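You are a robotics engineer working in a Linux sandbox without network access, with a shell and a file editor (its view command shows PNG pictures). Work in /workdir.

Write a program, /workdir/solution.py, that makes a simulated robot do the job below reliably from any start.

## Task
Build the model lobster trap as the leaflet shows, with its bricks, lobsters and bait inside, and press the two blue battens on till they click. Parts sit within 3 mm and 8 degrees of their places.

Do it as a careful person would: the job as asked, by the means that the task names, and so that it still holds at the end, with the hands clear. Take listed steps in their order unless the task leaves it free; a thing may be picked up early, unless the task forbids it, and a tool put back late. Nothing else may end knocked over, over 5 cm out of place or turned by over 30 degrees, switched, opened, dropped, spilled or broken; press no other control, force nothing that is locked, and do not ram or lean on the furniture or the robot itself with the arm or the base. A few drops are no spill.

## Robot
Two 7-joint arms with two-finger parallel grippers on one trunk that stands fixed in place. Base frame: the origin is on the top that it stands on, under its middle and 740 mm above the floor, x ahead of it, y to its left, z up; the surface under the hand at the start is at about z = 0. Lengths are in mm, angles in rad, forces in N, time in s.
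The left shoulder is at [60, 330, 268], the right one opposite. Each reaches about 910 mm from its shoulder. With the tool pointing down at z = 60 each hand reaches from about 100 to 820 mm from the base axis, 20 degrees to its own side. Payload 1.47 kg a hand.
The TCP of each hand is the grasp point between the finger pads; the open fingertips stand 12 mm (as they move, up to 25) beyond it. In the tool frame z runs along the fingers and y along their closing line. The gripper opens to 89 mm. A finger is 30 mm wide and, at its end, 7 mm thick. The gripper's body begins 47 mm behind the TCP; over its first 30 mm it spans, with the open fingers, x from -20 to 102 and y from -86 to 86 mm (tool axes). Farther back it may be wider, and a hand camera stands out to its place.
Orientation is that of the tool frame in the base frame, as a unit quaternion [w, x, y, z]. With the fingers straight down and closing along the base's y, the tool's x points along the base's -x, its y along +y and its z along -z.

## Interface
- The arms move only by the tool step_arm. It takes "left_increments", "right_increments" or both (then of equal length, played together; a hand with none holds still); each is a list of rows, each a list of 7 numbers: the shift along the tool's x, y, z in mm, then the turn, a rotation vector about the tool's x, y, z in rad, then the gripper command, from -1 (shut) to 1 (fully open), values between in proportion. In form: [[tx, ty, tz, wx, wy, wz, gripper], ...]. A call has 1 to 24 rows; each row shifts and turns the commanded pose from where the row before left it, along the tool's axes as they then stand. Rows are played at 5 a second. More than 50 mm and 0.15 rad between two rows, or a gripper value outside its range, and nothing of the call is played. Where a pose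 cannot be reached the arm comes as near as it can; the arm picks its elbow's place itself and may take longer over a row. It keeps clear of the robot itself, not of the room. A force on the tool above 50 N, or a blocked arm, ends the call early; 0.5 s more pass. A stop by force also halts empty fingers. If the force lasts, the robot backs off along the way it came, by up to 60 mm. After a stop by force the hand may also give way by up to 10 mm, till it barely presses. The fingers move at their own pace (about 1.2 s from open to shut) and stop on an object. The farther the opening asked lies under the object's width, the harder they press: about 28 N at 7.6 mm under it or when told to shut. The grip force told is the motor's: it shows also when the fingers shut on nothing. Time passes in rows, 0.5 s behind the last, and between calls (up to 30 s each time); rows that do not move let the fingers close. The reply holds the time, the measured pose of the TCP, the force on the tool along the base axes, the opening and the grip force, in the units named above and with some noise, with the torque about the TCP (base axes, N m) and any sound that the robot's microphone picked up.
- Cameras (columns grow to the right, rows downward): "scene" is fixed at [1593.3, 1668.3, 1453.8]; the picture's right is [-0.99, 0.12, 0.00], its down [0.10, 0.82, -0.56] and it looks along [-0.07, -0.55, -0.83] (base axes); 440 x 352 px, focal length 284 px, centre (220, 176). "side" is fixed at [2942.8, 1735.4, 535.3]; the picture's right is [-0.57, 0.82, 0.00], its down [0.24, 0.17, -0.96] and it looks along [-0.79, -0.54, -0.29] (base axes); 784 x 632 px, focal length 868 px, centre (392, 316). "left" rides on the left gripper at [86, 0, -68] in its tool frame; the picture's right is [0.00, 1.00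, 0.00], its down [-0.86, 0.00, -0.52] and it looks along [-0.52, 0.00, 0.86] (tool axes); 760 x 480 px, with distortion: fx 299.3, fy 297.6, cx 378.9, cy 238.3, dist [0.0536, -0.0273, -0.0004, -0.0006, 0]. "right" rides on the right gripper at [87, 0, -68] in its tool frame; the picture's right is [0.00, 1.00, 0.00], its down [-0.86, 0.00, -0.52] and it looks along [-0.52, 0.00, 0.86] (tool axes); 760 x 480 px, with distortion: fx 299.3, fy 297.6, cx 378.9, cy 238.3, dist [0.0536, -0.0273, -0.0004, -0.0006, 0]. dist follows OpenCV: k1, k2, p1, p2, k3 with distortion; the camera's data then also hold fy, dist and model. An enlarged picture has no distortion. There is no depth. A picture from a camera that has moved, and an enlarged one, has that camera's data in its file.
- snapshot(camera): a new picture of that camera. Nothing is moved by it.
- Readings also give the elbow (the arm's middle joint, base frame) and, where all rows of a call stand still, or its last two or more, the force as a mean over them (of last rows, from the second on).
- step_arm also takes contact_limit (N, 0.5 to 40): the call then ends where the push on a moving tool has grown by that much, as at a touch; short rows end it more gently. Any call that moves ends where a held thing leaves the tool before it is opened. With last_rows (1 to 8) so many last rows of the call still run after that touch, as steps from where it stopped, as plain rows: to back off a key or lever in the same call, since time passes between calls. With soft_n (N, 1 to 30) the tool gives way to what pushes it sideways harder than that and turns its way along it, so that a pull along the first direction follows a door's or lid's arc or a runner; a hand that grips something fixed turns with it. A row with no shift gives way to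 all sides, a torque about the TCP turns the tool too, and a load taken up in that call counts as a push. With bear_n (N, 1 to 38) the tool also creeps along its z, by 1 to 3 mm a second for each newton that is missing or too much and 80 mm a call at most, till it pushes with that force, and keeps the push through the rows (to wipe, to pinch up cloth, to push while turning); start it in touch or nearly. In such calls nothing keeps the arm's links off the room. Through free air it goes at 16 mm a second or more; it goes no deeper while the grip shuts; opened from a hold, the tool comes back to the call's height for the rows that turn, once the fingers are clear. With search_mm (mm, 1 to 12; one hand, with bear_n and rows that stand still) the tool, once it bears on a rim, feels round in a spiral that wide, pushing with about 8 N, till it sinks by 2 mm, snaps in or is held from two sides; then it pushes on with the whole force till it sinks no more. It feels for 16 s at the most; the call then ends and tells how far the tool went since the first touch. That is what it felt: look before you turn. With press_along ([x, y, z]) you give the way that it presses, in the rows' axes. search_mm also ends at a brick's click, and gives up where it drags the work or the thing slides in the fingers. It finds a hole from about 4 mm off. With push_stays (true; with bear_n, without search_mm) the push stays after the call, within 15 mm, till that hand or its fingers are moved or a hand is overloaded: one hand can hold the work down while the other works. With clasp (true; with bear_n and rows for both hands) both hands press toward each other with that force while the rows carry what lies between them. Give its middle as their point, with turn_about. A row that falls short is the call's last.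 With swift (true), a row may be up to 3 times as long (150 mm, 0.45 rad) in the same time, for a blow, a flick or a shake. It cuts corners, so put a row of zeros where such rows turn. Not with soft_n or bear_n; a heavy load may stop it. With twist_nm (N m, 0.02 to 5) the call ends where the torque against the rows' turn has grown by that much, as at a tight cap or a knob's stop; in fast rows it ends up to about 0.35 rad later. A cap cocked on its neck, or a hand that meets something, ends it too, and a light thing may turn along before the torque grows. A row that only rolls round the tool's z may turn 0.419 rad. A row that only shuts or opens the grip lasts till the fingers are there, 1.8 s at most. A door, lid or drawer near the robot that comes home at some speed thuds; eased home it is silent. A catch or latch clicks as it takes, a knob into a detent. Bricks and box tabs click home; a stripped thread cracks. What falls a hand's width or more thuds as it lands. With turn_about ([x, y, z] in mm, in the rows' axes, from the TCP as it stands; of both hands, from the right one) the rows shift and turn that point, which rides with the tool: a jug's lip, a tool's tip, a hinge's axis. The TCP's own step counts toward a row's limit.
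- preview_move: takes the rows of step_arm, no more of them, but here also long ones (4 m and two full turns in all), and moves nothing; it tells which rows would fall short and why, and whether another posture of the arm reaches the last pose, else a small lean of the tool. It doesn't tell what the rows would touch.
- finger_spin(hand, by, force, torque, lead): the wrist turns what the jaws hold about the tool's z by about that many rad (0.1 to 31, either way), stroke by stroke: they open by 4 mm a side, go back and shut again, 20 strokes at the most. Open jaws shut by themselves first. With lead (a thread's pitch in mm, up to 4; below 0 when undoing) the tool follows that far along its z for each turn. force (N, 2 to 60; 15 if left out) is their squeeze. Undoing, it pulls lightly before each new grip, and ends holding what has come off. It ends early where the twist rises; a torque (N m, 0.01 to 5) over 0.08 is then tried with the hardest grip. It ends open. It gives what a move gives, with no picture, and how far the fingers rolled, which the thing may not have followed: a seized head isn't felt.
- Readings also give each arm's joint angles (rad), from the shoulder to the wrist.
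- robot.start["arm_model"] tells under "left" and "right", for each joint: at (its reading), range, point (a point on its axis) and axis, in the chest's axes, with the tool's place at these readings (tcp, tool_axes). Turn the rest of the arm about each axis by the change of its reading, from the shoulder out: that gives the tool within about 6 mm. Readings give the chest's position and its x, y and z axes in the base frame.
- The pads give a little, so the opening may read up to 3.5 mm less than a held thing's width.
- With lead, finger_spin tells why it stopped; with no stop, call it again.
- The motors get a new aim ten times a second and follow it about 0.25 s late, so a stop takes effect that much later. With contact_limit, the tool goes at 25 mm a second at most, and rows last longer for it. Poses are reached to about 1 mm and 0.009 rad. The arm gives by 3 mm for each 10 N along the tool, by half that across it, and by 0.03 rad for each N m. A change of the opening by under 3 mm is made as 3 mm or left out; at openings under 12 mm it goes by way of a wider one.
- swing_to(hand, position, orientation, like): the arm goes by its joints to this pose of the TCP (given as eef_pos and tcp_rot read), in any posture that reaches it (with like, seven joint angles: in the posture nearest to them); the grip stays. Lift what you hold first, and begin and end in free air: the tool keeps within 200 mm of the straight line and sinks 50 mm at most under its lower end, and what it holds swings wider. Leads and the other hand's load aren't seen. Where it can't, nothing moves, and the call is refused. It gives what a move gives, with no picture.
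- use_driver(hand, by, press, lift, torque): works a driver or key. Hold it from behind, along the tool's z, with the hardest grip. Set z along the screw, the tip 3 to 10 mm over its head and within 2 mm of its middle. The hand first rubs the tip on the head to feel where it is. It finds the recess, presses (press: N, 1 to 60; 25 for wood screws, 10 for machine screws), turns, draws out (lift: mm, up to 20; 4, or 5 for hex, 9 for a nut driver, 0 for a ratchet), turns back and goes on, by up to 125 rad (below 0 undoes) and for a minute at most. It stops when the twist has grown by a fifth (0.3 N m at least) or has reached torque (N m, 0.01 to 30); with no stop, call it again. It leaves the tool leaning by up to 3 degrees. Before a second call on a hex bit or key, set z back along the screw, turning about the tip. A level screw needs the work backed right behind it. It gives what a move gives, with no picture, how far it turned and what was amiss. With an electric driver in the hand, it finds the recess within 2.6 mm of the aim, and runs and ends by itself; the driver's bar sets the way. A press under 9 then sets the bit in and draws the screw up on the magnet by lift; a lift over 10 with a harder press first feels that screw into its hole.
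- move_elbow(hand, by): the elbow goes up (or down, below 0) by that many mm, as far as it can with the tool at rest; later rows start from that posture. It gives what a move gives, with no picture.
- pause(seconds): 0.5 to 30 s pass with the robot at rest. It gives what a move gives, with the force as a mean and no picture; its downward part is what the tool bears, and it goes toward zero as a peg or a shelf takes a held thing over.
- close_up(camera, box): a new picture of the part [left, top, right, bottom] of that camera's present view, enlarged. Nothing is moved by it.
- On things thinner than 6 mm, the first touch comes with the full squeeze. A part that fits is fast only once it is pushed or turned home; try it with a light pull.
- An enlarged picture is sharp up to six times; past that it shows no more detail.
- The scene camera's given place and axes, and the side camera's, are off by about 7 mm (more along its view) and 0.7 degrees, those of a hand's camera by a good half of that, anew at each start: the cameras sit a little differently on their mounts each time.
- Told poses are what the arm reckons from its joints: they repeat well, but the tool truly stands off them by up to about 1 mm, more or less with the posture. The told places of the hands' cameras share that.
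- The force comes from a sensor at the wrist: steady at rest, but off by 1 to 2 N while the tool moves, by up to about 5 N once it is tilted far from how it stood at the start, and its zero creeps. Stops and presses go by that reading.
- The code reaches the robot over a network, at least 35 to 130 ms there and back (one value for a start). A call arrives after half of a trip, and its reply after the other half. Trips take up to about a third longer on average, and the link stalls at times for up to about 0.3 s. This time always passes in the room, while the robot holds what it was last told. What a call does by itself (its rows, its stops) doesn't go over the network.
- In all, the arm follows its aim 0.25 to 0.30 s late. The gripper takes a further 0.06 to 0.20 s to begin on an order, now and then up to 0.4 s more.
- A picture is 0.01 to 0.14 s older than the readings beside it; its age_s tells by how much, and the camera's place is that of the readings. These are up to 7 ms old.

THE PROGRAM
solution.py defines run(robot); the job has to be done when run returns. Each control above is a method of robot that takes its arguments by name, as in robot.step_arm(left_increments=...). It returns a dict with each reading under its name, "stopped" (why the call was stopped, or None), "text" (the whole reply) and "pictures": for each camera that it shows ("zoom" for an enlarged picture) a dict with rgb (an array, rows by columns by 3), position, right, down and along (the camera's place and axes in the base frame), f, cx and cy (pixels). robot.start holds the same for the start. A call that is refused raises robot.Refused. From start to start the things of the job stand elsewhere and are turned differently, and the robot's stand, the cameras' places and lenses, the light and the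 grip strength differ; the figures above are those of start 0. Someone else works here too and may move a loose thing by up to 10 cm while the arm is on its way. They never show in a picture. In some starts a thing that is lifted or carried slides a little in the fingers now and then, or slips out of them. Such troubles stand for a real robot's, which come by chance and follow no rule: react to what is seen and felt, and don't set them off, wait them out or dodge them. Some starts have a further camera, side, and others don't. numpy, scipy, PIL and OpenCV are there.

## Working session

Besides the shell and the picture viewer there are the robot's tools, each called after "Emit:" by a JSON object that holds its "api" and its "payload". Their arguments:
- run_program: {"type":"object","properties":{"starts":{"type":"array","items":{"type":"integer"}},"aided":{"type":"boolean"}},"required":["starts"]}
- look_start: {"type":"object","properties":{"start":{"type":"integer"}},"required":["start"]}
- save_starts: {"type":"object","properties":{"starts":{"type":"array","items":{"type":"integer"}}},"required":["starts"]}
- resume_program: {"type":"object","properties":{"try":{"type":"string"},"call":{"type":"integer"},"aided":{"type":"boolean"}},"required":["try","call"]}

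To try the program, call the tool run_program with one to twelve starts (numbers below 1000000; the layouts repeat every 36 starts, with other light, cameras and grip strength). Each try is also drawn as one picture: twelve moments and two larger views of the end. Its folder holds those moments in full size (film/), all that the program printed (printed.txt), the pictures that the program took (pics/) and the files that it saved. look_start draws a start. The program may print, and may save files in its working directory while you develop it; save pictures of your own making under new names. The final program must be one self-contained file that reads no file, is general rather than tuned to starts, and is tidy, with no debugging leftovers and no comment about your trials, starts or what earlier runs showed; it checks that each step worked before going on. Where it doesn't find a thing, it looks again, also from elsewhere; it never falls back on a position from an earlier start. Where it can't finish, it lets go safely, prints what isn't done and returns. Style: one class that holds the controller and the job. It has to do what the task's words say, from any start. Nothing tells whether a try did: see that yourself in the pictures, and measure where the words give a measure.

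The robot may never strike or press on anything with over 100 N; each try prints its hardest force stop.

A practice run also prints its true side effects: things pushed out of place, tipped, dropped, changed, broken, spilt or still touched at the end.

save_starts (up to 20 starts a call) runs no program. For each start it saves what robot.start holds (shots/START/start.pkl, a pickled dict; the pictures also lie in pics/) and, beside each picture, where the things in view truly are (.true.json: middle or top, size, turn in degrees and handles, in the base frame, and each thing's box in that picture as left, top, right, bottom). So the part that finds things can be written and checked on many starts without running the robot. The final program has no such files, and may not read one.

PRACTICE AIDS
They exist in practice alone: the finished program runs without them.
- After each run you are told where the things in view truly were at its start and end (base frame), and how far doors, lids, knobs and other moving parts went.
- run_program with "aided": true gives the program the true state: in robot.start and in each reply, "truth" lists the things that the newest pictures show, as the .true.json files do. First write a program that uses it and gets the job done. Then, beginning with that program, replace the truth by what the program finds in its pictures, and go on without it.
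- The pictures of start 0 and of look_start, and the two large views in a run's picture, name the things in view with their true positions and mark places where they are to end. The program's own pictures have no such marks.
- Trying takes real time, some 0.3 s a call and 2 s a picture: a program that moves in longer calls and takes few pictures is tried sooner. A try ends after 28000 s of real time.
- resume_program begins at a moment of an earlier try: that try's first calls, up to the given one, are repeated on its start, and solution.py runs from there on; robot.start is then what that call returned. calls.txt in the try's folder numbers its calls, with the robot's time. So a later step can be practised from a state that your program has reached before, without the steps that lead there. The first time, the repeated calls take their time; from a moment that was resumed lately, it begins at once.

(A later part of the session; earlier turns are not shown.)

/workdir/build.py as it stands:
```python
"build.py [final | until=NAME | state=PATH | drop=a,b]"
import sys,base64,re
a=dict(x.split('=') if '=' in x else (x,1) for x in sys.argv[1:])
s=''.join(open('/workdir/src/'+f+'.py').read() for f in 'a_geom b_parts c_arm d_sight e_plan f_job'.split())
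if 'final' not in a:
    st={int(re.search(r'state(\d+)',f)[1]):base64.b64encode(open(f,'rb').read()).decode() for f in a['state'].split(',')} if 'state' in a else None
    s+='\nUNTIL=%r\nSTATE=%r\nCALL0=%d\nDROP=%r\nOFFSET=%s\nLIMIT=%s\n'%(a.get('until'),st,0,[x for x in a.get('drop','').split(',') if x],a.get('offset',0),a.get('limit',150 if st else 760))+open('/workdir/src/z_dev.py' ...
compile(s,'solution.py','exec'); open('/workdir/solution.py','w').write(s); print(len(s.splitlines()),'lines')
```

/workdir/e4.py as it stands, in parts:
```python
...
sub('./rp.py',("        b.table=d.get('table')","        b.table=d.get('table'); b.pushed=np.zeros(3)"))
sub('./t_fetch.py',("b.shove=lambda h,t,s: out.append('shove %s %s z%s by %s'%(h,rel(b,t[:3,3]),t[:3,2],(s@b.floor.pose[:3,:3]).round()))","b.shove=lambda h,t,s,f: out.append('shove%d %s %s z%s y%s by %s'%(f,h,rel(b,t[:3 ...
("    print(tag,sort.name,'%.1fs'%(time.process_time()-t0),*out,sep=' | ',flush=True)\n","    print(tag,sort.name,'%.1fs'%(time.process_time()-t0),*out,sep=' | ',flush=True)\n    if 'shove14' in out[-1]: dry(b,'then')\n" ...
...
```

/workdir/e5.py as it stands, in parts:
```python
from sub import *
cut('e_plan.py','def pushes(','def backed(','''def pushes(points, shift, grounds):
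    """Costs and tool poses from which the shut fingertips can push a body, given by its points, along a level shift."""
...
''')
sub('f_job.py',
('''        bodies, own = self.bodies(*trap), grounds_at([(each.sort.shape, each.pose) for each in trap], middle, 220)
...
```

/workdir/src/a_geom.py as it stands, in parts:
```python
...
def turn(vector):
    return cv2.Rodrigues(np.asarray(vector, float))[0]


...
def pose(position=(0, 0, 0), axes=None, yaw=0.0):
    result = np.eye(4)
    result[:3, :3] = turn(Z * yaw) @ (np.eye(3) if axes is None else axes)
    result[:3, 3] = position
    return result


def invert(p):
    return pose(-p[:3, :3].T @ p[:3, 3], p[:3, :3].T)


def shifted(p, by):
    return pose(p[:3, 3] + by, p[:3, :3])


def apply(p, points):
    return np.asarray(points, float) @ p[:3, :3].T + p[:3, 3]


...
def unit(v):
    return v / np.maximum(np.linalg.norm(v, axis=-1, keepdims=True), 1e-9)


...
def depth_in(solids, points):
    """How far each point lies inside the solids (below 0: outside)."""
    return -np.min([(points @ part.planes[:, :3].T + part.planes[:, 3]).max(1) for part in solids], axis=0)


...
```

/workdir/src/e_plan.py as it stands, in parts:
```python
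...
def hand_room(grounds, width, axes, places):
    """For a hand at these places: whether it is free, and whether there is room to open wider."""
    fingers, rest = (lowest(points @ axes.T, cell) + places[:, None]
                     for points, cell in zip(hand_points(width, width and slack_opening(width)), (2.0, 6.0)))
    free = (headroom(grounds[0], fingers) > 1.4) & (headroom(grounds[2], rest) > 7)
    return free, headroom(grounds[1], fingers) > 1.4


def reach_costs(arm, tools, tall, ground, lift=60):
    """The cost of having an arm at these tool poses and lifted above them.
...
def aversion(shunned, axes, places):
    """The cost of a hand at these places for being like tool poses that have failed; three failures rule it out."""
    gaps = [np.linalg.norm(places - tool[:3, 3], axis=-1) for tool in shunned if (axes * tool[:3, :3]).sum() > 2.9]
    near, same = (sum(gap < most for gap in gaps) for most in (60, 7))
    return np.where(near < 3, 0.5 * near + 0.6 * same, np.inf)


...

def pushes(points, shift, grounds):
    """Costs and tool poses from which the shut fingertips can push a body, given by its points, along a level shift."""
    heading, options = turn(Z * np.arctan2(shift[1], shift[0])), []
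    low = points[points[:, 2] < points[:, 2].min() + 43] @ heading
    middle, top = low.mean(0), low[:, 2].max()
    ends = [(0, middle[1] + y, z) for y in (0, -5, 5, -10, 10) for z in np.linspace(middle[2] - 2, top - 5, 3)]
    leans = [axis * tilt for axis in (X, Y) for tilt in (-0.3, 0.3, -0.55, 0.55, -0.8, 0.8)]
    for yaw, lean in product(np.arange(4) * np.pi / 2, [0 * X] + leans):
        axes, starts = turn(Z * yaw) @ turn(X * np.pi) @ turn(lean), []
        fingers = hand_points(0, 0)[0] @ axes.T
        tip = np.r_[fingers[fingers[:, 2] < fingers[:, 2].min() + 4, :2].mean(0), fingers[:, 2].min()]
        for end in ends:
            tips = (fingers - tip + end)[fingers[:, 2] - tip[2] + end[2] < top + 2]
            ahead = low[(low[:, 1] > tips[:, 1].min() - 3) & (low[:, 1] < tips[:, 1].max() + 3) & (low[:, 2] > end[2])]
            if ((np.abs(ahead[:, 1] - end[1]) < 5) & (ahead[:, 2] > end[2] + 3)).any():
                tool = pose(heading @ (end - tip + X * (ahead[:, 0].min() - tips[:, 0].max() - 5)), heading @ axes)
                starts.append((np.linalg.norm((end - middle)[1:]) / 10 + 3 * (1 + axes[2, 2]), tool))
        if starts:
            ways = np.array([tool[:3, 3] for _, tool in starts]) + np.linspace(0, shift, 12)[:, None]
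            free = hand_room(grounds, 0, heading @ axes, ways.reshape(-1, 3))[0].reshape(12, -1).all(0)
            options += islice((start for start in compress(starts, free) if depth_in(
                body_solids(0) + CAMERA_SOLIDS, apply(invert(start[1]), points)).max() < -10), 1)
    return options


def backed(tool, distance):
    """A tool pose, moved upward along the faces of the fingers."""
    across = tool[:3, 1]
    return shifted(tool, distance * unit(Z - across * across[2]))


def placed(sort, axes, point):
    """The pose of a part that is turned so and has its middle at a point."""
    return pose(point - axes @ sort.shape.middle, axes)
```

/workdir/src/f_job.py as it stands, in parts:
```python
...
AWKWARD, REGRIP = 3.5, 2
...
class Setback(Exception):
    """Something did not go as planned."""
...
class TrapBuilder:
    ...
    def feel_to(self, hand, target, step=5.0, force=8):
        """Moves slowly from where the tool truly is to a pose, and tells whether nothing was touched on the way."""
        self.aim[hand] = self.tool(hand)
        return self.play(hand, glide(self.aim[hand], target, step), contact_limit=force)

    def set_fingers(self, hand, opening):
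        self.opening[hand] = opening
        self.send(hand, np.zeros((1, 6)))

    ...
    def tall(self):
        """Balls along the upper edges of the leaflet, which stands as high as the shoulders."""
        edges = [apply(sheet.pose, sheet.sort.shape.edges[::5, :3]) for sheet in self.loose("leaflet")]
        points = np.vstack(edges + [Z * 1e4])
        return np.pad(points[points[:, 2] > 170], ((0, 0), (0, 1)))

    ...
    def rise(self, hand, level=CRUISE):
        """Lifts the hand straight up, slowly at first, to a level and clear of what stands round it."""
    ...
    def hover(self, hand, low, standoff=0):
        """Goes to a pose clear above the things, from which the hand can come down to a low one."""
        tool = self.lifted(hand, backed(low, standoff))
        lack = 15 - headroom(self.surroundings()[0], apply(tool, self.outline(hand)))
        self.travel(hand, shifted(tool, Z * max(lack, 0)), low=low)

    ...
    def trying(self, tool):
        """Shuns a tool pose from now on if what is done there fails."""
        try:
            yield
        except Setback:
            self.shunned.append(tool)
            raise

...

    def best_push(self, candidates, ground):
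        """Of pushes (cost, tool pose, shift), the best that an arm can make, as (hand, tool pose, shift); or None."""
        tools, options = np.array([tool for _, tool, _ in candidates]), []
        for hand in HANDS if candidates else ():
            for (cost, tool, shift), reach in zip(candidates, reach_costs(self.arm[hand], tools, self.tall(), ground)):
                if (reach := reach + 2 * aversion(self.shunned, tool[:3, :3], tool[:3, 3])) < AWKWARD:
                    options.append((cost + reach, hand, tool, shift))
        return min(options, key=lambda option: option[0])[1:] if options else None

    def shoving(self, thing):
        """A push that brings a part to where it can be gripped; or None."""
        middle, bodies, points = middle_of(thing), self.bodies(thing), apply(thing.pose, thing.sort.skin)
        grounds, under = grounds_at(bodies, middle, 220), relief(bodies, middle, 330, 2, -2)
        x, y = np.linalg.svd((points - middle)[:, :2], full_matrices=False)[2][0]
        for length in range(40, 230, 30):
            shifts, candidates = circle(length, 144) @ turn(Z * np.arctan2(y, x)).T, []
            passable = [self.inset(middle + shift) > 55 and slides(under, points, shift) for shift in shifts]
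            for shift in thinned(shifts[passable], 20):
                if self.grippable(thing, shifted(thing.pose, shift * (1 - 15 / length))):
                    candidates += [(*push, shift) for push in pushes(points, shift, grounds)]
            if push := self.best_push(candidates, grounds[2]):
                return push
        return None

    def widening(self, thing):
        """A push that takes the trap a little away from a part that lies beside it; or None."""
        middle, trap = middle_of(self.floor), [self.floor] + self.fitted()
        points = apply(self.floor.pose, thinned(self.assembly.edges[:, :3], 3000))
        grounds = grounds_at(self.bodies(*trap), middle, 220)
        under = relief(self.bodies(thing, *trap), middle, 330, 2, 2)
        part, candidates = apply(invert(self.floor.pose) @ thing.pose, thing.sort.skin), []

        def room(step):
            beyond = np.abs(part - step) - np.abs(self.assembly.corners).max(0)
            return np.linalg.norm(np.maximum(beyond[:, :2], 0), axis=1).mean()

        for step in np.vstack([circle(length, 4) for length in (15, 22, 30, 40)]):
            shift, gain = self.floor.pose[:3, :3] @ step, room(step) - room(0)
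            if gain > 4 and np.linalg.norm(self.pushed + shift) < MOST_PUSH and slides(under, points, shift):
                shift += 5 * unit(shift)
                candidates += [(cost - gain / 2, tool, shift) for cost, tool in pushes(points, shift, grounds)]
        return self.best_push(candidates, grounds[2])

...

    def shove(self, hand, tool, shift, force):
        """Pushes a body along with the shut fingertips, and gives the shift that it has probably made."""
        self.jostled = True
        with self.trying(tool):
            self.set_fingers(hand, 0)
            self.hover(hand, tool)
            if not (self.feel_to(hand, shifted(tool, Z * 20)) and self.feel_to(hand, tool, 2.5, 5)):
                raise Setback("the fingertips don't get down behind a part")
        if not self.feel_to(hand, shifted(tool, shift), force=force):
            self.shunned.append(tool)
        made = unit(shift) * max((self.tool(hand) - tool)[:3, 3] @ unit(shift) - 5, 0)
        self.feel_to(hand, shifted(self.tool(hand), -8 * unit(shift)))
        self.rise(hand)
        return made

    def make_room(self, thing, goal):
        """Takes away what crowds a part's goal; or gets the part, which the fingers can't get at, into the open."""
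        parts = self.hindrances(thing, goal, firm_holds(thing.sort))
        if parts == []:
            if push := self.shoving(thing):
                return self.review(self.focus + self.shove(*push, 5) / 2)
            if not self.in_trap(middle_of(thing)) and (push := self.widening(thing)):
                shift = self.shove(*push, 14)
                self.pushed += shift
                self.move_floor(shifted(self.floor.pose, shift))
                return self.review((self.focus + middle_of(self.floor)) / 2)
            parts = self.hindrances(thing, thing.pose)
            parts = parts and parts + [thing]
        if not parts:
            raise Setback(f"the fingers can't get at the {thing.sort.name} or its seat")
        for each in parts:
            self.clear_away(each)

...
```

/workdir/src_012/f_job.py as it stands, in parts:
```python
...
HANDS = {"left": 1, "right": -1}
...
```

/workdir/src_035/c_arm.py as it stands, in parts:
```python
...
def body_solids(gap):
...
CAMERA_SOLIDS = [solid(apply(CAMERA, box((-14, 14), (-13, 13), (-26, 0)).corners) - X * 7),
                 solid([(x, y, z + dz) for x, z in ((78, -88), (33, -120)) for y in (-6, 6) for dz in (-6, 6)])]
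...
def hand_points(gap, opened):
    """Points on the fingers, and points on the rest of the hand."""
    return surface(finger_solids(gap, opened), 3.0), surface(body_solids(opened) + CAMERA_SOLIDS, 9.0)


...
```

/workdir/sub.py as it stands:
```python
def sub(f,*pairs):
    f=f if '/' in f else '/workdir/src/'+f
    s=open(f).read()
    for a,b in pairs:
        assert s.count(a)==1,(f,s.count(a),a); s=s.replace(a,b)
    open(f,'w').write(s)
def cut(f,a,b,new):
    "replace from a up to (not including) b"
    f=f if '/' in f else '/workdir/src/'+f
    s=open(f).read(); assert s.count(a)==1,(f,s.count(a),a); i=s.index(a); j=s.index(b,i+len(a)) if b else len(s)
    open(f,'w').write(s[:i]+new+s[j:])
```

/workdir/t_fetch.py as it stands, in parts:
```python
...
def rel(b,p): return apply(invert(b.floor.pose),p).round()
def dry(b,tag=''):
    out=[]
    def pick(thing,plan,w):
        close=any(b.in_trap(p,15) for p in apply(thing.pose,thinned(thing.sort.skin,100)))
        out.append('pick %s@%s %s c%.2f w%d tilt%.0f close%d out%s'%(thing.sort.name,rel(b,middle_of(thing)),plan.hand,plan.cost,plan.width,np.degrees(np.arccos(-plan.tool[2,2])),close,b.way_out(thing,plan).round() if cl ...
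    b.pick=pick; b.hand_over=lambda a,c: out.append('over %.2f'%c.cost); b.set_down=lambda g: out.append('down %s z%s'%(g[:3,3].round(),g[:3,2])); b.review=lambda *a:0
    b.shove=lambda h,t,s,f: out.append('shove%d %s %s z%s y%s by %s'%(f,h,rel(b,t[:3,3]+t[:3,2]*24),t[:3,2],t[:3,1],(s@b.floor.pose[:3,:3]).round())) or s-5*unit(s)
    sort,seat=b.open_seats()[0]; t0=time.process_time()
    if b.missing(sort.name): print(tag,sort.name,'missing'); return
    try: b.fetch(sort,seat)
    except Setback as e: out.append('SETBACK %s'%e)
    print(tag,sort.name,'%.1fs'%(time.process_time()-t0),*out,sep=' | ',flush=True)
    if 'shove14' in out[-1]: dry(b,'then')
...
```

```bash
cd /workdir && cat > e8.py <<'EOF'
from sub import *
cut('e_plan.py','def pushes(','def backed(','''def pushes(points, shift, grounds):
    """Ways for the shut fingertips to come down behind a body, given by its points, and push it along a level shift.
    Each has a cost, a tool pose to start from, the shift, and the lead: how far the tips go before they touch."""
    heading, options = turn(Z * np.arctan2(shift[1], shift[0])), []
    x, y, z = (points @ heading).T
    low = z < z.min() + 43
    middle, top = np.array([0, y[low].mean(), z[low].mean() - 2]), z[low].max()
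    ends = [middle + (0, aside, up) for aside in (0, -5, 5, -10, 10) for up in np.linspace(0, top - 5 - middle[2], 3)]
    leans = [axis * tilt for axis in (X, Y) for tilt in (-0.3, 0.3, -0.55, 0.55, -0.8, 0.8)]
    for yaw, lean in product(np.arange(4) * np.pi / 2, [0 * X] + leans):
        axes, starts = turn(Z * yaw) @ turn(X * np.pi) @ turn(lean), []
        fingers = hand_points(0, 0)[0] @ axes.T
        tip = np.r_[fingers[fingers[:, 2] < fingers[:, 2].min() + 4, :2].mean(0), fingers[:, 2].min()]
        for end in ends:
            tips = (fingers - tip + end)[fingers[:, 2] - tip[2] + end[2] < top + 2]
            ahead = (y > tips[:, 1].min() - 3) & (y < tips[:, 1].max() + 3) & (z > end[2])
            if (low & (np.abs(y - end[1]) < 5) & (z > end[2] + 3)).any():
                tool = pose(heading @ (end - tip + X * (x[ahead].min() - tips[:, 0].max() - 5)), heading @ axes)
                starts.append(Record(cost=np.linalg.norm(end - middle) / 10 + 3 * (1 + axes[2, 2]), tool=tool,
                                     shift=shift, lead=5 + x[ahead & low].min() - x[ahead].min()))
        if starts:
            ways = np.vstack([each.tool[:3, 3] + np.linspace(0, stroke_of(each), 12) for each in starts])
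            free = hand_room(grounds, 0, heading @ axes, ways)[0].reshape(-1, 12).all(1)
            options += islice((each for each in compress(starts, free) if depth_in(
                body_solids(0) + CAMERA_SOLIDS, apply(invert(each.tool), points)).max() < -5 - each.lead), 1)
    return options


def stroke_of(push):
    return push.shift + push.lead * unit(push.shift)


''')
cut('f_job.py','    def best_push(','    def shoving(','''    def best_push(self, candidates, ground):
        """The hand that can best make one of these pushes, and that push; or None."""
        tools, options = np.array([push.tool for push in candidates]), []
        for hand in HANDS if candidates else ():
            for push, reach in zip(candidates, reach_costs(self.arm[hand], tools, self.tall(), ground)):
                if (cost := reach + 2 * aversion(self.shunned, push.tool[:3, :3], push.tool[:3, 3])) < AWKWARD:
                    options.append((cost + push.cost, hand, push))
        return min(options, key=lambda option: option[0])[1:] if options else None

''')
cut('f_job.py','    def shove(','    def make_room(','''    def shove(self, hand, push, force):
        """Pushes a body along with the shut fingertips, and gives the shift that it has probably made."""
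        self.jostled, way = True, unit(push.shift)
        with self.trying(push.tool):
            self.set_fingers(hand, 0)
            self.hover(hand, push.tool)
            if not (self.feel_to(hand, shifted(push.tool, Z * 20)) and self.feel_to(hand, push.tool, 2.5, 5)):
                raise Setback("the fingertips don't get down behind a part")
        if not self.feel_to(hand, shifted(push.tool, stroke_of(push)), force=force):
            self.shunned.append(push.tool)
        gone = (self.tool(hand) - push.tool)[:3, 3] @ way
        self.feel_to(hand, shifted(self.tool(hand), -way * min(gone, push.lead + 3)))
        self.rise(hand)
        return way * max(gone - push.lead, 0)

''')
sub('f_job.py',("[(*push, shift) for push in pushes(points, shift, grounds)]","pushes(points, shift, grounds)"),
('''                shift += 5 * unit(shift)
                candidates += [(cost - gain / 2, tool, shift) for cost, tool in pushes(points, shift, grounds)]
''','''                for push in pushes(points, shift, grounds):
                    push.cost -= gain / 2
                    candidates.append(push)
'''),
('"""A push that brings','"""A hand and a push that bring'),('"""A push that takes','"""A hand and a push that take'))
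cut('./t_fetch.py',"    b.shove=lambda","    sort,seat","    b.shove=lambda h,p,f: out.append('shove%d %s %s z%s y%s by %s lead %.0f'%(f,h,rel(b,p.tool[:3,3]+p.tool[:3,2]*24),p.tool[:3,2],p.tool[:3,1],(p.shift@b.floor.pose[:3,:3]).round(),p.lead)) or p.shift\n")
EOF
python e8.py; export OPENBLAS_NUM_THREADS=1; python t_fetch.py 036_start265 549 & (python t_fetch.py 036_start280 553; python t_fetch.py 035_start256 405 425); wait; . ./lg.sh; lg 037_start265 540 548 150 | grep "> step";  lg 037_start265 652 654 150 | grep "#"; sed -n 34,46p src/z_dev.py | cut -c1-250
```

```text
553 | buoy | 5.1s | shove5 left [146. -20.  23.] z[ 0.02 -0.29 -0.96] y[-1.   -0.07  0.  ] by [ -2. 100.   0.] lead 5
405 | buoy | 5.9s | shove5 left [143.  14.  47.] z[-0.01 -0.3  -0.96] y[ 1.   -0.03  0.  ] by [40. -4.  0.] lead 5
549 | batten | 15.9s | shove14 right [-145.   -0.   32.] z[ 0.06  0.52 -0.85] y[ 0.99 -0.12  0.  ] by [15.  0.  0.] lead 16
425 | buoy | 6.5s | shove5 left [138. -96.  35.] z[-0.13 -0.27 -0.96] y[-0.9   0.43  0.  ] by [20. 35.  0.] lead 5
then | batten | 27.9s | shove5 right [-157.   81.   13.] z[ 0.02  0.52 -0.85] y[-0.04 -0.85 -0.52] by [  10. -130.    0.] lead 5
541 > step r 1 [404.6 -8.9 256.7] e [ 0.5 -0.1 0.7] F [-1.1 0. 0.4] g 0.0 
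542 > step r 24 [466.1 -83.5 162.3] e [-0.4 -0.3 0.1] F [-1.3 0. 0.2] g 0.0 
543 > step r 22 8 [466.1 -84. 54.5] e [-0.4 -0.4 -0.7] F [-1. -0.2 0.1] g 0.0 
544 > step r 9 5 [465.9 -83.8 35. ] e [-0.6 -0.8 -0.9] F [-1.3 -0.2 0.1] g 0.0 
545 > step r 5 14 [469.9 -65.3 35.1] e [ 1.2 -0.1 -1.8] F [-1.8 -4.9 3.4] g 0.0 
546 > step r 2 8 [467.9 -71. 33.1] e [-1.3 -0.1 2.9] F [-1.1 0. 0. ] g 0.0 
547 > step r 12 [467.7 -71.9 160.5] e [-1.4 0.4 2.1] F [-1.1 0. 0. ] g 0.0 
548 > step r 24 [393.8 39.2 256.7] e [-0.4 -0.1 0.6] F [-0.8 0.6 0.4] g 88.7 
652 #60 trap [34, 35, 36] sh 0.71 ti 0.92 n 914 d [ 0.68 -0.15 0.43] deg [ 0. 0.02 -0.02]
652 #61 tray [34, 35, 36] sh 0.90 ti 0.98 n 417 d [ 0.5 -0.14 -0.21] deg [0.08 0. 0.04]
652 #62 batten [34, 35, 36] sh 0.63 ti 0.90 n 748 d [ 0.1 -0.33 -0.12] deg [ 2.5 -0.53 0.15]
654 #63 batten [37] sh 0.67 ti 0.06 n 198 d [-0.81 0.15 0.05] deg [ 0. 0.03 -0. ]
def _traced(name):
    inner = getattr(TrapBuilder, name)
    def outer(self, *a, **k):
        _log(name, *[x if isinstance(x, (str, int, float)) else getattr(x, 'name', None) or (x[:3, 3] if getattr(x, 'shape', 0) == (4, 4) else x if getattr(x, 'shape', 0) == (3,) else '') for x in a]); _S.depth += 1
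        try:
            return inner(self, *a, **k)
        except Exception as e:
            if not getattr(e, 'told', 0): _log('SETBACK', e if isinstance(e, (Setback, DeadEnd)) else _tb.format_exc()); e.told = 1
            raise
        finally:
            _S.depth -= 1
    setattr(TrapBuilder, name, outer)
for _n in 'survey review search fetch pick hand_over handover detour insert lower press confirm watch park swing inspect release set_down recover stand_back audit clear_away lay_down make_room shove shoving'.split():
```

```bash
cd /workdir && python build.py drop=5 limit=1100; awk 'length>120' src/[a-f]_*.py
```

```text
2719 lines
```

Emit:
{"api": "run_program", "payload": {"starts": [273,275,292,293,294,296,298,299,301,303,305,309], "aided": true}}

```text
start 273: the program ran to its end; ended at 2236 s after 942 calls; force stops 0; side effects: none; picture: runs/039_start273/film.png
truly, at the start (base frame, mm): trap floor middle [550.0, -111.0, 23.0], turned -168.0 degrees; side panel middle [439.0, -421.0, 52.0], turned 91.0 degrees; side panel middle [389.0, -422.0, 52.0], turned 91.0 degrees; top lath middle [635.0, -418.0, 30.0], turned 91.0 degrees; top lath middle [589.0, -418.0, 30.0], turned 91.0 degrees; top lath middle [543.0, -419.0, 30.0], turned 91.0 degrees; top lath middle [497.0, -420.0, 30.0], turned 91.0 degrees; end frame middle [435.0, 65.0, 61.0], turned 90.0 degrees; end frame middle [435.0, 155.0, 61.0], turned 90.0 degrees; net frame middle [435.0, 110.0, 53.0], turned 90.0 degrees; ballast brick middle [560.0, 70.0, 27.0], turned 90.0 degrees; toy lobster middle [635.0, 90.0, 21.0], turned 90.0 degrees; ballast brick middle [559.0, 175.0, 27.0], turned -99.0 degrees; toy lobster middle [635.0, 200.0, 21.0],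 turned 90.0 degrees; bait bead middle [576.0, 236.0, 32.0], turned 114.0 degrees; model buoy middle [623.0, 279.0, 33.0], turned -135.0 degrees
truly, at the end (base frame, mm): trap floor middle [551.0, -112.0, 23.0], turned -167.0 degrees; side panel middle [568.0, -190.0, 55.0], turned -167.0 degrees; side panel middle [534.0, -34.0, 55.0], turned -167.0 degrees; top lath middle [554.0, -129.0, 107.0], turned -167.0 degrees; top lath middle [547.0, -93.0, 107.0], turned -167.0 degrees; top lath middle [562.0, -163.0, 107.0], turned -167.0 degrees; top lath middle [539.0, -58.0, 107.0], turned -167.0 degrees; end frame middle [663.0, -86.0, 64.0], turned 12.0 degrees; end frame middle [438.0, -137.0, 64.0], turned 12.0 degrees; net frame middle [551.0, -111.0, 56.0], turned -167.0 degrees; ballast brick middle [618.0, -151.0, 15.0], turned -167.0 degrees; toy lobster middle [504.0, -159.0, 19.0], turned -168.0 degrees; ballast brick middle [595.0, -48.0, 15.0], turned 13.0 degrees; toy lobster middle [488.0, -88.0, 19.0], turned -168.0 degrees; bait bead middle [607.0, -99.0, 20.0], turned 123.0 degrees; model buoy middle [550.0, -111.0, 138.0], turned -50.0 degrees

start 275: the program ran to its end; ended at 1202 s after 498 calls; force stops 0; side effects: lt end0 on the floor; picture: runs/039_start275/film.png
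truly, at the start (base frame, mm): trap floor middle [461.0, 7.0, 23.0], turned -129.0 degrees; side panel middle [614.0, -276.0, 52.0], turned 142.0 degrees; side panel middle [583.0, -315.0, 52.0], turned 142.0 degrees; top lath middle [733.0, -120.0, 30.0], turned 142.0 degrees; top lath middle [705.0, -157.0, 30.0], turned 142.0 degrees; top lath middle [677.0, -193.0, 30.0], turned 142.0 degrees; top lath middle [649.0, -230.0, 30.0], turned 142.0 degrees; end frame middle [262.0, 71.0, 61.0], turned 135.0 degrees; end frame middle [198.0, 134.0, 61.0], turned 135.0 degrees; net frame middle [230.0, 102.0, 53.0], turned 135.0 degrees; ballast brick middle [359.0, 127.0, 27.0], turned 125.0 degrees; toy lobster middle [385.0, 230.0, 21.0], turned 135.0 degrees; ballast brick middle [286.0, 223.0, 27.0], turned 135.0 degrees; toy lobster middle [307.0, 308.0, 21.0], turned 135.0 degrees; bait bead middle [240.0, 276.0, 32.0], turned 135.0 degrees; model buoy middle [205.0, 311.0, 53.0], turned 135.0 degrees
truly, at the end (base frame, mm): trap floor middle [461.0, 7.0, 23.0], turned -129.0 degrees; side panel middle [523.0, -44.0, 55.0], turned 51.0 degrees; side panel middle [400.0, 58.0, 55.0], turned -129.0 degrees; top lath middle [733.0, -120.0, 30.0], turned 142.0 degrees; top lath middle [705.0, -157.0, 30.0], turned 142.0 degrees; top lath middle [677.0, -193.0, 30.0], turned 142.0 degrees; top lath middle [649.0, -230.0, 30.0], turned 142.0 degrees; end frame middle [1175.0, 407.0, -732.0], turned 77.0 degrees; end frame middle [198.0, 134.0, 61.0], turned 135.0 degrees; net frame middle [230.0, 102.0, 53.0], turned 135.0 degrees; ballast brick middle [457.0, 85.0, 15.0], turned 50.0 degrees; toy lobster middle [398.0, -14.0, 19.0], turned -130.0 degrees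; ballast brick middle [539.0, 17.0, 15.0], turned 50.0 degrees; toy lobster middle [454.0, -59.0, 19.0], turned -130.0 degrees; bait bead middle [498.0, 52.0, 20.0], turned 80.0 degrees; model buoy middle [205.0, 311.0, 53.0], turned 135.0 degrees
Stopped because a end frame isn't to be found. Not fitted: end frame, end frame, net frame, lath, lath, lath, lath, buoy, batten, batten.

start 292: the program ran to its end; ended at 3607 s after 1101 calls; force stops 0; side effects: none; picture: runs/039_start292/film.png
truly, at the start (base frame, mm): trap floor middle [511.0, 76.0, 23.0], turned 95.0 degrees; side panel middle [448.0, -253.0, 52.0], turned 90.0 degrees; side panel middle [398.0, -253.0, 52.0], turned 90.0 degrees; top lath middle [644.0, -253.0, 30.0], turned 90.0 degrees; top lath middle [598.0, -253.0, 30.0], turned 90.0 degrees; top lath middle [552.0, -253.0, 30.0], turned 90.0 degrees; top lath middle [506.0, -253.0, 30.0], turned 90.0 degrees; end frame middle [435.0, 265.0, 61.0], turned 90.0 degrees; end frame middle [435.0, 355.0, 61.0], turned 90.0 degrees; net frame middle [435.0, 310.0, 53.0], turned 90.0 degrees; ballast brick middle [560.0, 270.0, 27.0], turned 90.0 degrees; toy lobster middle [635.0, 290.0, 21.0], turned 90.0 degrees; ballast brick middle [560.0, 355.0, 27.0], turned 90.0 degrees; toy lobster middle [635.0, 400.0, 21.0], turned 90.0 degrees; bait bead middle [561.0, 414.0, 32.0], turned -80.0 degrees; model buoy middle [619.0, 574.0, 15.0], turned -1.0 degrees
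truly, at the end (base frame, mm): trap floor middle [512.0, 76.0, 23.0], turned 95.0 degrees; side panel middle [448.0, -253.0, 52.0], turned 90.0 degrees; side panel middle [398.0, -253.0, 52.0], turned 90.0 degrees; top lath middle [644.0, -253.0, 30.0], turned 90.0 degrees; top lath middle [598.0, -253.0, 30.0], turned 90.0 degrees; top lath middle [552.0, -253.0, 30.0], turned 90.0 degrees; top lath middle [506.0, -253.0, 30.0], turned 90.0 degrees; end frame middle [435.0, 265.0, 61.0], turned 90.0 degrees; end frame middle [435.0, 355.0, 61.0], turned 90.0 degrees; net frame middle [435.0, 310.0, 53.0], turned 90.0 degrees; ballast brick middle [618.0, 281.0, 27.0], turned 87.0 degrees; toy lobster middle [677.0, -11.0, 12.0], turned -19.0 degrees; ballast brick middle [560.0, 355.0, 27.0], turned 90.0 degrees; toy lobster middle [543.0, 134.0, 19.0], turned 95.0 degrees; bait bead middle [516.0, 19.0, 20.0], turned -108.0 degrees; model buoy middle [619.0, 574.0, 15.0], turned -1.0 degrees

start 293: the program ran to its end; ended at 3346 s after 1101 calls; force stops 0; side effects: none; picture: runs/039_start293/film.png
truly, at the start (base frame, mm): trap floor middle [525.0, 27.0, 23.0], turned 87.0 degrees; side panel middle [436.0, -267.0, 52.0], turned 88.0 degrees; side panel middle [386.0, -266.0, 52.0], turned 88.0 degrees; top lath middle [632.0, -273.0, 30.0], turned 88.0 degrees; top lath middle [586.0, -272.0, 30.0], turned 88.0 degrees; top lath middle [540.0, -270.0, 30.0], turned 88.0 degrees; top lath middle [494.0, -269.0, 30.0], turned 88.0 degrees; end frame middle [435.0, 215.0, 61.0], turned 90.0 degrees; end frame middle [435.0, 305.0, 61.0], turned 90.0 degrees; net frame middle [435.0, 260.0, 53.0], turned 90.0 degrees;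 ballast brick middle [560.0, 220.0, 27.0], turned 90.0 degrees; toy lobster middle [635.0, 240.0, 21.0], turned 90.0 degrees; ballast brick middle [582.0, 309.0, 27.0], turned -96.0 degrees; toy lobster middle [635.0, 350.0, 21.0], turned 90.0 degrees; bait bead middle [552.0, 407.0, 32.0], turned -155.0 degrees; model buoy middle [599.0, 507.0, 15.0], turned -28.0 degrees
truly, at the end (base frame, mm): trap floor middle [525.0, 27.0, 23.0], turned 87.0 degrees; side panel middle [436.0, -267.0, 52.0], turned 88.0 degrees; side panel middle [386.0, -266.0, 52.0], turned 88.0 degrees; top lath middle [632.0, -273.0, 30.0], turned 88.0 degrees; top lath middle [586.0, -272.0, 30.0], turned 88.0 degrees; top lath middle [540.0, -270.0, 30.0], turned 88.0 degrees; top lath middle [494.0, -269.0, 30.0], turned 88.0 degrees; end frame middle [435.0, 215.0, 61.0], turned 90.0 degrees; end frame middle [435.0, 305.0, 61.0], turned 90.0 degrees; net frame middle [435.0, 260.0, 53.0], turned 90.0 degrees; ballast brick middle [560.0, 220.0, 27.0], turned 90.0 degrees; toy lobster middle [565.0, 81.0, 19.0], turned 86.0 degrees; ballast brick middle [582.0, 309.0, 27.0], turned -96.0 degrees; toy lobster middle [148.0, 343.0, 12.0], turned -99.0 degrees; bait bead middle [522.0, -30.0, 20.0], turned 34.0 degrees; model buoy middle [599.0, 507.0, 15.0], turned -28.0 degrees

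start 294: the program ran to its end; ended at 1292 s after 487 calls; force stops 0; side effects: none; picture: runs/039_start294/film.png
truly, at the start (base frame, mm): trap floor middle [563.0, 51.0, 23.0], turned 5.0 degrees; side panel middle [450.0, -249.0, 52.0], turned 88.0 degrees; side panel middle [400.0, -247.0, 52.0], turned 88.0 degrees; top lath middle [646.0, -255.0, 30.0], turned 88.0 degrees; top lath middle [600.0, -254.0, 30.0], turned 88.0 degrees; top lath middle [554.0, -252.0, 30.0], turned 88.0 degrees; top lath middle [508.0, -251.0, 30.0], turned 88.0 degrees; end frame middle [435.0, 265.0, 61.0], turned 90.0 degrees; end frame middle [435.0, 355.0, 61.0], turned 90.0 degrees; net frame middle [435.0, 310.0, 53.0], turned 90.0 degrees; ballast brick middle [560.0, 270.0, 27.0], turned 90.0 degrees; toy lobster middle [635.0, 290.0, 21.0], turned 90.0 degrees; ballast brick middle [566.0, 328.0, 27.0], turned -169.0 degrees; toy lobster middle [635.0, 400.0, 21.0], turned 90.0 degrees; bait bead middle [539.0, 455.0, 32.0], turned -131.0 degrees; model buoy middle [569.0, 577.0, 15.0], turned -1.0 degrees
truly, at the end (base frame, mm): trap floor middle [562.0, 15.0, 23.0], turned -1.0 degrees; side panel middle [561.0, -65.0, 55.0], turned -1.0 degrees; side panel middle [563.0, 95.0, 55.0], turned 179.0 degrees; top lath middle [645.0, -255.0, 30.0], turned 88.0 degrees; top lath middle [599.0, -254.0, 30.0], turned 88.0 degrees; top lath middle [553.0, -252.0, 30.0], turned 88.0 degrees; top lath middle [512.0, -252.0, 30.0], turned 90.0 degrees; end frame middle [677.0, 13.0, 64.0], turned 179.0 degrees; end frame middle [447.0, 16.0, 64.0], turned 179.0 degrees; net frame middle [369.0, 285.0, 35.0], turned 0.0 degrees; ballast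 brick middle [506.0, 69.0, 15.0], turned -1.0 degrees; toy lobster middle [619.0, 50.0, 19.0], turned -1.0 degrees; ballast brick middle [503.0, -37.0, 15.0], turned -2.0 degrees; toy lobster middle [618.0, -22.0, 19.0], turned -1.0 degrees; bait bead middle [504.0, 16.0, 20.0], turned -25.0 degrees; model buoy middle [569.0, 577.0, 15.0], turned -1.0 degrees
Stopped because the fingers can't get at the net frame or its seat. Not fitted: net frame, lath, lath, lath, lath, buoy, batten, batten.

start 296: the program ran to its end; ended at 3357 s after 1101 calls; force stops 0; side effects: none; picture: runs/039_start296/film.png
truly, at the start (base frame, mm): trap floor middle [503.0, -123.0, 23.0], turned 157.0 degrees; side panel middle [431.0, -425.0, 52.0], turned 88.0 degrees; side panel middle [382.0, -424.0, 52.0], turned 88.0 degrees; top lath middle [627.0, -430.0, 30.0], turned 88.0 degrees; top lath middle [581.0, -429.0, 30.0], turned 88.0 degrees; top lath middle [535.0, -428.0, 30.0], turned 88.0 degrees; top lath middle [489.0, -427.0, 30.0], turned 88.0 degrees; end frame middle [435.0, 65.0, 61.0], turned 90.0 degrees; end frame middle [435.0, 155.0, 61.0], turned 90.0 degrees; net frame middle [435.0, 110.0, 53.0], turned 90.0 degrees; ballast brick middle [560.0, 70.0, 27.0], turned 90.0 degrees; toy lobster middle [635.0, 90.0, 21.0], turned 90.0 degrees; ballast brick middle [546.0, 141.0, 27.0], turned -75.0 degrees; toy lobster middle [635.0, 200.0, 21.0], turned 90.0 degrees; bait bead middle [565.0, 225.0, 32.0], turned 90.0 degrees; model buoy middle [565.0, 275.0, 53.0], turned 90.0 degrees
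truly, at the end (base frame, mm): trap floor middle [510.0, -119.0, 23.0], turned 156.0 degrees; side panel middle [431.0, -425.0, 52.0], turned 88.0 degrees; side panel middle [382.0, -424.0, 52.0], turned 88.0 degrees; top lath middle [627.0, -430.0, 30.0], turned 88.0 degrees; top lath middle [581.0, -429.0, 30.0], turned 88.0 degrees; top lath middle [535.0, -428.0, 30.0], turned 88.0 degrees; top lath middle [489.0, -427.0, 30.0], turned 88.0 degrees; end frame middle [435.0, 65.0, 61.0], turned 90.0 degrees; end frame middle [435.0, 155.0, 61.0], turned 90.0 degrees; net frame middle [435.0, 110.0, 53.0], turned 90.0 degrees; ballast brick middle [560.0, 70.0, 27.0], turned 90.0 degrees; toy lobster middle [274.0, 424.0, 12.0], turned 90.0 degrees; ballast brick middle [546.0, 141.0, 27.0], turned -75.0 degrees; toy lobster middle [474.0, -63.0, 19.0], turned 156.0 degrees; bait bead middle [563.0, -143.0, 20.0], turned 14.0 degrees; model buoy middle [565.0, 275.0, 53.0], turned 90.0 degrees

start 298: the program ran to its end; ended at 1897 s after 816 calls; force stops 0; side effects: none; picture: runs/039_start298/film.png
truly, at the start (base frame, mm): trap floor middle [473.0, -33.0, 23.0], turned 90.0 degrees; side panel middle [438.0, -322.0, 52.0], turned 87.0 degrees; side panel middle [388.0, -319.0, 52.0], turned 87.0 degrees; top lath middle [634.0, -332.0, 30.0], turned 87.0 degrees; top lath middle [588.0, -330.0, 30.0], turned 87.0 degrees; top lath middle [542.0, -328.0, 30.0], turned 87.0 degrees; top lath middle [496.0, -325.0, 30.0], turned 87.0 degrees; end frame middle [410.0, 168.0, 61.0], turned 88.0 degrees; end frame middle [414.0, 257.0, 61.0], turned 88.0 degrees; net frame middle [412.0, 212.0, 53.0], turned 88.0 degrees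; ballast brick middle [681.0, 381.0, 22.0], turned 152.0 degrees; toy lobster middle [611.0, 184.0, 21.0], turned 88.0 degrees; ballast brick middle [528.0, 238.0, 27.0], turned 5.0 degrees; toy lobster middle [616.0, 294.0, 21.0], turned 88.0 degrees; bait bead middle [547.0, 322.0, 32.0], turned 88.0 degrees; model buoy middle [549.0, 372.0, 53.0], turned 88.0 degrees
truly, at the end (base frame, mm): trap floor middle [474.0, -47.0, 23.0], turned 91.0 degrees; side panel middle [554.0, -45.0, 55.0], turned 91.0 degrees; side panel middle [394.0, -49.0, 55.0], turned -89.0 degrees; top lath middle [420.0, -48.0, 107.0], turned 92.0 degrees; top lath middle [529.0, -46.0, 107.0], turned 91.0 degrees; top lath middle [493.0, -47.0, 107.0], turned 91.0 degrees; top lath middle [457.0, -47.0, 107.0], turned 92.0 degrees; end frame middle [471.0, 68.0, 64.0], turned 92.0 degrees; end frame middle [477.0, -162.0, 64.0], turned -89.0 degrees; net frame middle [474.0, -47.0, 56.0], turned 91.0 degrees; ballast brick middle [422.0, -105.0, 15.0], turned 92.0 degrees; toy lobster middle [437.0, 8.0, 19.0], turned 91.0 degrees; ballast brick middle [529.0, -103.0, 15.0], turned -89.0 degrees; toy lobster middle [509.0, 10.0, 19.0], turned 91.0 degrees; bait bead middle [475.0, -105.0, 20.0], turned -110.0 degrees; model buoy middle [474.0, -47.0, 138.0], turned 30.0 degrees

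start 299: the program ran to its end; ended at 1954 s after 844 calls; force stops 0; side effects: none; picture: runs/039_start299/film.png
truly, at the start (base frame, mm): trap floor middle [539.0, 86.0, 23.0], turned -3.0 degrees; side panel middle [429.0, -203.0, 52.0], turned 97.0 degrees; side panel middle [379.0, -209.0, 52.0], turned 97.0 degrees; top lath middle [624.0, -180.0, 30.0], turned 97.0 degrees; top lath middle [578.0, -185.0, 30.0], turned 97.0 degrees; top lath middle [532.0, -191.0, 30.0], turned 97.0 degrees; top lath middle [487.0, -196.0, 30.0], turned 97.0 degrees; end frame middle [435.0, 265.0, 61.0], turned 90.0 degrees; end frame middle [435.0, 355.0, 61.0], turned 90.0 degrees; net frame middle [435.0, 310.0, 53.0], turned 90.0 degrees; ballast brick middle [560.0, 270.0, 27.0], turned 90.0 degrees; toy lobster middle [635.0, 290.0, 21.0], turned 90.0 degrees; ballast brick middle [560.0, 355.0, 27.0], turned 90.0 degrees; toy lobster middle [635.0, 400.0, 21.0], turned 90.0 degrees; bait bead middle [565.0, 425.0, 32.0], turned 90.0 degrees; model buoy middle [565.0, 475.0, 53.0], turned 90.0 degrees
truly, at the end (base frame, mm): trap floor middle [539.0, 85.0, 23.0], turned -3.0 degrees; side panel middle [536.0, 6.0, 55.0], turned -3.0 degrees; side panel middle [543.0, 166.0, 55.0], turned 177.0 degrees; top lath middle [542.0, 140.0, 107.0], turned 177.0 degrees; top lath middle [538.0, 32.0, 107.0], turned -3.0 degrees; top lath middle [541.0, 104.0, 107.0], turned -3.0 degrees; top lath middle [539.0, 67.0, 107.0], turned 177.0 degrees; end frame middle [425.0, 91.0, 64.0], turned 177.0 degrees; end frame middle [654.0, 80.0, 64.0], turned 177.0 degrees; net frame middle [539.0, 85.0, 56.0], turned 177.0 degrees; ballast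 brick middle [485.0, 141.0, 15.0], turned 178.0 degrees; toy lobster middle [597.0, 118.0, 19.0], turned -3.0 degrees; ballast brick middle [479.0, 35.0, 15.0], turned -3.0 degrees; toy lobster middle [594.0, 47.0, 19.0], turned -2.0 degrees; bait bead middle [482.0, 89.0, 20.0], turned -14.0 degrees; model buoy middle [540.0, 85.0, 138.0], turned 113.0 degrees

start 301: the program ran to its end; ended at 1771 s after 742 calls; force stops 0; side effects: lt buoy on the floor; picture: runs/039_start301/film.png
truly, at the start (base frame, mm): trap floor middle [486.0, 71.0, 23.0], turned 83.0 degrees; side panel middle [436.0, -226.0, 52.0], turned 91.0 degrees; side panel middle [386.0, -227.0, 52.0], turned 91.0 degrees; top lath middle [632.0, -224.0, 30.0], turned 91.0 degrees; top lath middle [586.0, -224.0, 30.0], turned 91.0 degrees; top lath middle [540.0, -225.0, 30.0], turned 91.0 degrees; top lath middle [494.0, -226.0, 30.0], turned 91.0 degrees; end frame middle [435.0, 265.0, 61.0], turned 90.0 degrees; end frame middle [435.0, 355.0, 61.0], turned 90.0 degrees; net frame middle [435.0, 310.0, 53.0], turned 90.0 degrees; ballast brick middle [560.0, 270.0, 27.0], turned 90.0 degrees; toy lobster middle [635.0, 290.0, 21.0], turned 90.0 degrees; ballast brick middle [560.0, 355.0, 27.0], turned 90.0 degrees; toy lobster middle [635.0, 400.0, 21.0], turned 90.0 degrees; bait bead middle [543.0, 419.0, 32.0], turned -107.0 degrees; model buoy middle [619.0, 472.0, 33.0], turned 20.0 degrees
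truly, at the end (base frame, mm): trap floor middle [487.0, 71.0, 23.0], turned 83.0 degrees; side panel middle [566.0, 61.0, 55.0], turned 83.0 degrees; side panel middle [407.0, 81.0, 55.0], turned 83.0 degrees; top lath middle [541.0, 65.0, 107.0], turned 83.0 degrees; top lath middle [434.0, 78.0, 107.0], turned 83.0 degrees; top lath middle [505.0, 68.0, 107.0], turned 83.0 degrees; top lath middle [469.0, 73.0, 107.0], turned 83.0 degrees; end frame middle [473.0, -43.0, 64.0], turned -97.0 degrees; end frame middle [501.0, 185.0, 64.0], turned 83.0 degrees; net frame middle [487.0, 71.0, 56.0], turned -97.0 degrees; ballast brick middle [532.0, 8.0, 15.0], turned 84.0 degrees; toy lobster middle [529.0, 123.0, 19.0], turned 86.0 degrees; ballast brick middle [427.0, 21.0, 15.0], turned 83.0 degrees; toy lobster middle [457.0, 132.0, 19.0], turned 84.0 degrees; bait bead middle [479.0, 15.0, 20.0], turned 46.0 degrees; model buoy middle [817.0, 390.0, -725.0], turned 56.0 degrees
Stopped because a buoy isn't to be found. Not fitted: buoy, batten, batten.

start 303: the program ran to its end; ended at 1515 s after 699 calls; force stops 0; side effects: none; picture: runs/039_start303/film.png
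truly, at the start (base frame, mm): trap floor middle [525.0, 55.0, 23.0], turned 89.0 degrees; side panel middle [432.0, -228.0, 52.0], turned 90.0 degrees; side panel middle [382.0, -228.0, 52.0], turned 90.0 degrees; top lath middle [628.0, -229.0, 30.0], turned 90.0 degrees; top lath middle [582.0, -229.0, 30.0], turned 90.0 degrees; top lath middle [536.0, -229.0, 30.0], turned 90.0 degrees; top lath middle [490.0, -229.0, 30.0], turned 90.0 degrees; end frame middle [435.0, 265.0, 61.0], turned 90.0 degrees; end frame middle [435.0, 355.0, 61.0], turned 90.0 degrees; net frame middle [435.0, 310.0, 53.0], turned 90.0 degrees; ballast brick middle [543.0, 200.0, 12.0], turned -174.0 degrees; toy lobster middle [635.0, 290.0, 21.0], turned 90.0 degrees; ballast brick middle [560.0, 355.0, 27.0], turned 90.0 degrees; toy lobster middle [635.0, 400.0, 21.0], turned 90.0 degrees; bait bead middle [565.0, 425.0, 32.0], turned 90.0 degrees; model buoy middle [636.0, 472.0, 33.0], turned 43.0 degrees
truly, at the end (base frame, mm): trap floor middle [525.0, 54.0, 23.0], turned 89.0 degrees; side panel middle [445.0, 56.0, 55.0], turned 89.0 degrees; side panel middle [605.0, 52.0, 55.0], turned -91.0 degrees; top lath middle [471.0, 56.0, 107.0], turned -91.0 degrees; top lath middle [507.0, 55.0, 107.0], turned 89.0 degrees; top lath middle [543.0, 54.0, 107.0], turned -91.0 degrees; top lath middle [579.0, 54.0, 107.0], turned -91.0 degrees; end frame middle [528.0, 169.0, 64.0], turned 89.0 degrees; end frame middle [523.0, -61.0, 64.0], turned -91.0 degrees; net frame middle [525.0, 55.0, 56.0], turned -91.0 degrees; ballast brick middle [471.0, -2.0, 15.0], turned 89.0 degrees; toy lobster middle [491.0, 112.0, 19.0], turned 89.0 degrees; ballast brick middle [577.0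, -5.0, 15.0], turned 89.0 degrees; toy lobster middle [563.0, 110.0, 19.0], turned 89.0 degrees; bait bead middle [524.0, -2.0, 20.0], turned 97.0 degrees; model buoy middle [525.0, 54.0, 138.0], turned 101.0 degrees

start 305: the program ran to its end; ended at 1555 s after 639 calls; force stops 0; side effects: none; picture: runs/039_start305/film.png
truly, at the start (base frame, mm): trap floor middle [530.0, 76.0, 23.0], turned 90.0 degrees; side panel middle [431.0, -219.0, 52.0], turned 91.0 degrees; side panel middle [381.0, -220.0, 52.0], turned 91.0 degrees; top lath middle [627.0, -216.0, 30.0], turned 91.0 degrees; top lath middle [581.0, -217.0, 30.0], turned 91.0 degrees; top lath middle [535.0, -218.0, 30.0], turned 91.0 degrees; top lath middle [489.0, -218.0, 30.0], turned 91.0 degrees; end frame middle [428.0, 265.0, 61.0], turned 94.0 degrees; end frame middle [422.0, 355.0, 61.0], turned 94.0 degrees; net frame middle [425.0, 310.0, 53.0], turned 94.0 degrees; ballast brick middle [468.0, 535.0, 12.0], turned -174.0 degrees; toy lobster middle [626.0, 303.0, 21.0], turned 94.0 degrees; ballast brick middle [553.0, 327.0, 27.0], turned -7.0 degrees; toy lobster middle [618.0, 413.0, 21.0], turned 94.0 degrees; bait bead middle [547.0, 433.0, 32.0], turned 94.0 degrees; model buoy middle [544.0, 483.0, 53.0], turned 94.0 degrees
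truly, at the end (base frame, mm): trap floor middle [532.0, 77.0, 23.0], turned 90.0 degrees; side panel middle [613.0, 76.0, 55.0], turned -90.0 degrees; side panel middle [453.0, 77.0, 55.0], turned 89.0 degrees; top lath middle [627.0, -216.0, 30.0], turned 91.0 degrees; top lath middle [581.0, -217.0, 30.0], turned 91.0 degrees; top lath middle [535.0, -218.0, 30.0], turned 91.0 degrees; top lath middle [550.0, -34.0, 123.0], turned 90.0 degrees; end frame middle [532.0, -39.0, 64.0], turned -90.0 degrees; end frame middle [534.0, 192.0, 64.0], turned 90.0 degrees; net frame middle [533.0, 76.0, 56.0], turned 90.0 degrees; ballast brick middle [479.0, 20.0, 15.0], turned -90.0 degrees; toy lobster middle [497.0, 134.0, 19.0], turned 90.0 degrees; ballast brick middle [585.0, 19.0, 15.0], turned 89.0 degrees; toy lobster middle [569.0, 132.0, 19.0], turned 89.0 degrees; bait bead middle [533.0, 19.0, 20.0], turned -102.0 degrees; model buoy middle [544.0, 483.0, 53.0], turned 94.0 degrees
Stopped because a lath isn't to be found. Not fitted: lath, lath, lath, lath, buoy, batten, batten.

start 309: the program ran to its end; ended at 2264 s after 942 calls; force stops 1, the hardest at 166 N; side effects: none; picture: runs/039_start309/film.png
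truly, at the start (base frame, mm): trap floor middle [550.0, -111.0, 23.0], turned -168.0 degrees; side panel middle [439.0, -421.0, 52.0], turned 91.0 degrees; side panel middle [389.0, -422.0, 52.0], turned 91.0 degrees; top lath middle [635.0, -418.0, 30.0], turned 91.0 degrees; top lath middle [589.0, -418.0, 30.0], turned 91.0 degrees; top lath middle [543.0, -419.0, 30.0], turned 91.0 degrees; top lath middle [497.0, -420.0, 30.0], turned 91.0 degrees; end frame middle [435.0, 65.0, 61.0], turned 90.0 degrees; end frame middle [435.0, 155.0, 61.0], turned 90.0 degrees; net frame middle [435.0, 110.0, 53.0], turned 90.0 degrees; ballast brick middle [560.0, 70.0, 27.0], turned 90.0 degrees; toy lobster middle [635.0, 90.0, 21.0], turned 90.0 degrees; ballast brick middle [559.0, 175.0, 27.0], turned -99.0 degrees; toy lobster middle [635.0, 200.0, 21.0], turned 90.0 degrees; bait bead middle [576.0, 236.0, 32.0], turned 114.0 degrees; model buoy middle [623.0, 279.0, 33.0], turned -135.0 degrees
truly, at the end (base frame, mm): trap floor middle [540.0, -148.0, 23.0], turned -154.0 degrees; side panel middle [504.0, -76.0, 55.0], turned 26.0 degrees; side panel middle [576.0, -220.0, 55.0], turned 26.0 degrees; top lath middle [516.0, -100.0, 107.0], turned -154.0 degrees; top lath middle [548.0, -164.0, 107.0], turned 26.0 degrees; top lath middle [564.0, -196.0, 107.0], turned 26.0 degrees; top lath middle [532.0, -132.0, 107.0], turned -154.0 degrees; end frame middle [643.0, -97.0, 64.0], turned -154.0 degrees; end frame middle [437.0, -199.0, 64.0], turned 26.0 degrees; net frame middle [540.0, -148.0, 56.0], turned 26.0 degrees; ballast brick middle [616.0, -169.0, 15.0], turned -154.0 degrees; toy lobster middle [505.0, -205.0, 19.0], turned -155.0 degrees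; ballast brick middle [569.0, -75.0, 15.0], turned -154.0 degrees; toy lobster middle [474.0, -140.0, 19.0], turned -152.0 degrees; bait bead middle [592.0, -123.0, 20.0], turned -113.0 degrees; model buoy middle [540.0, -148.0, 138.0], turned -162.0 degrees
```

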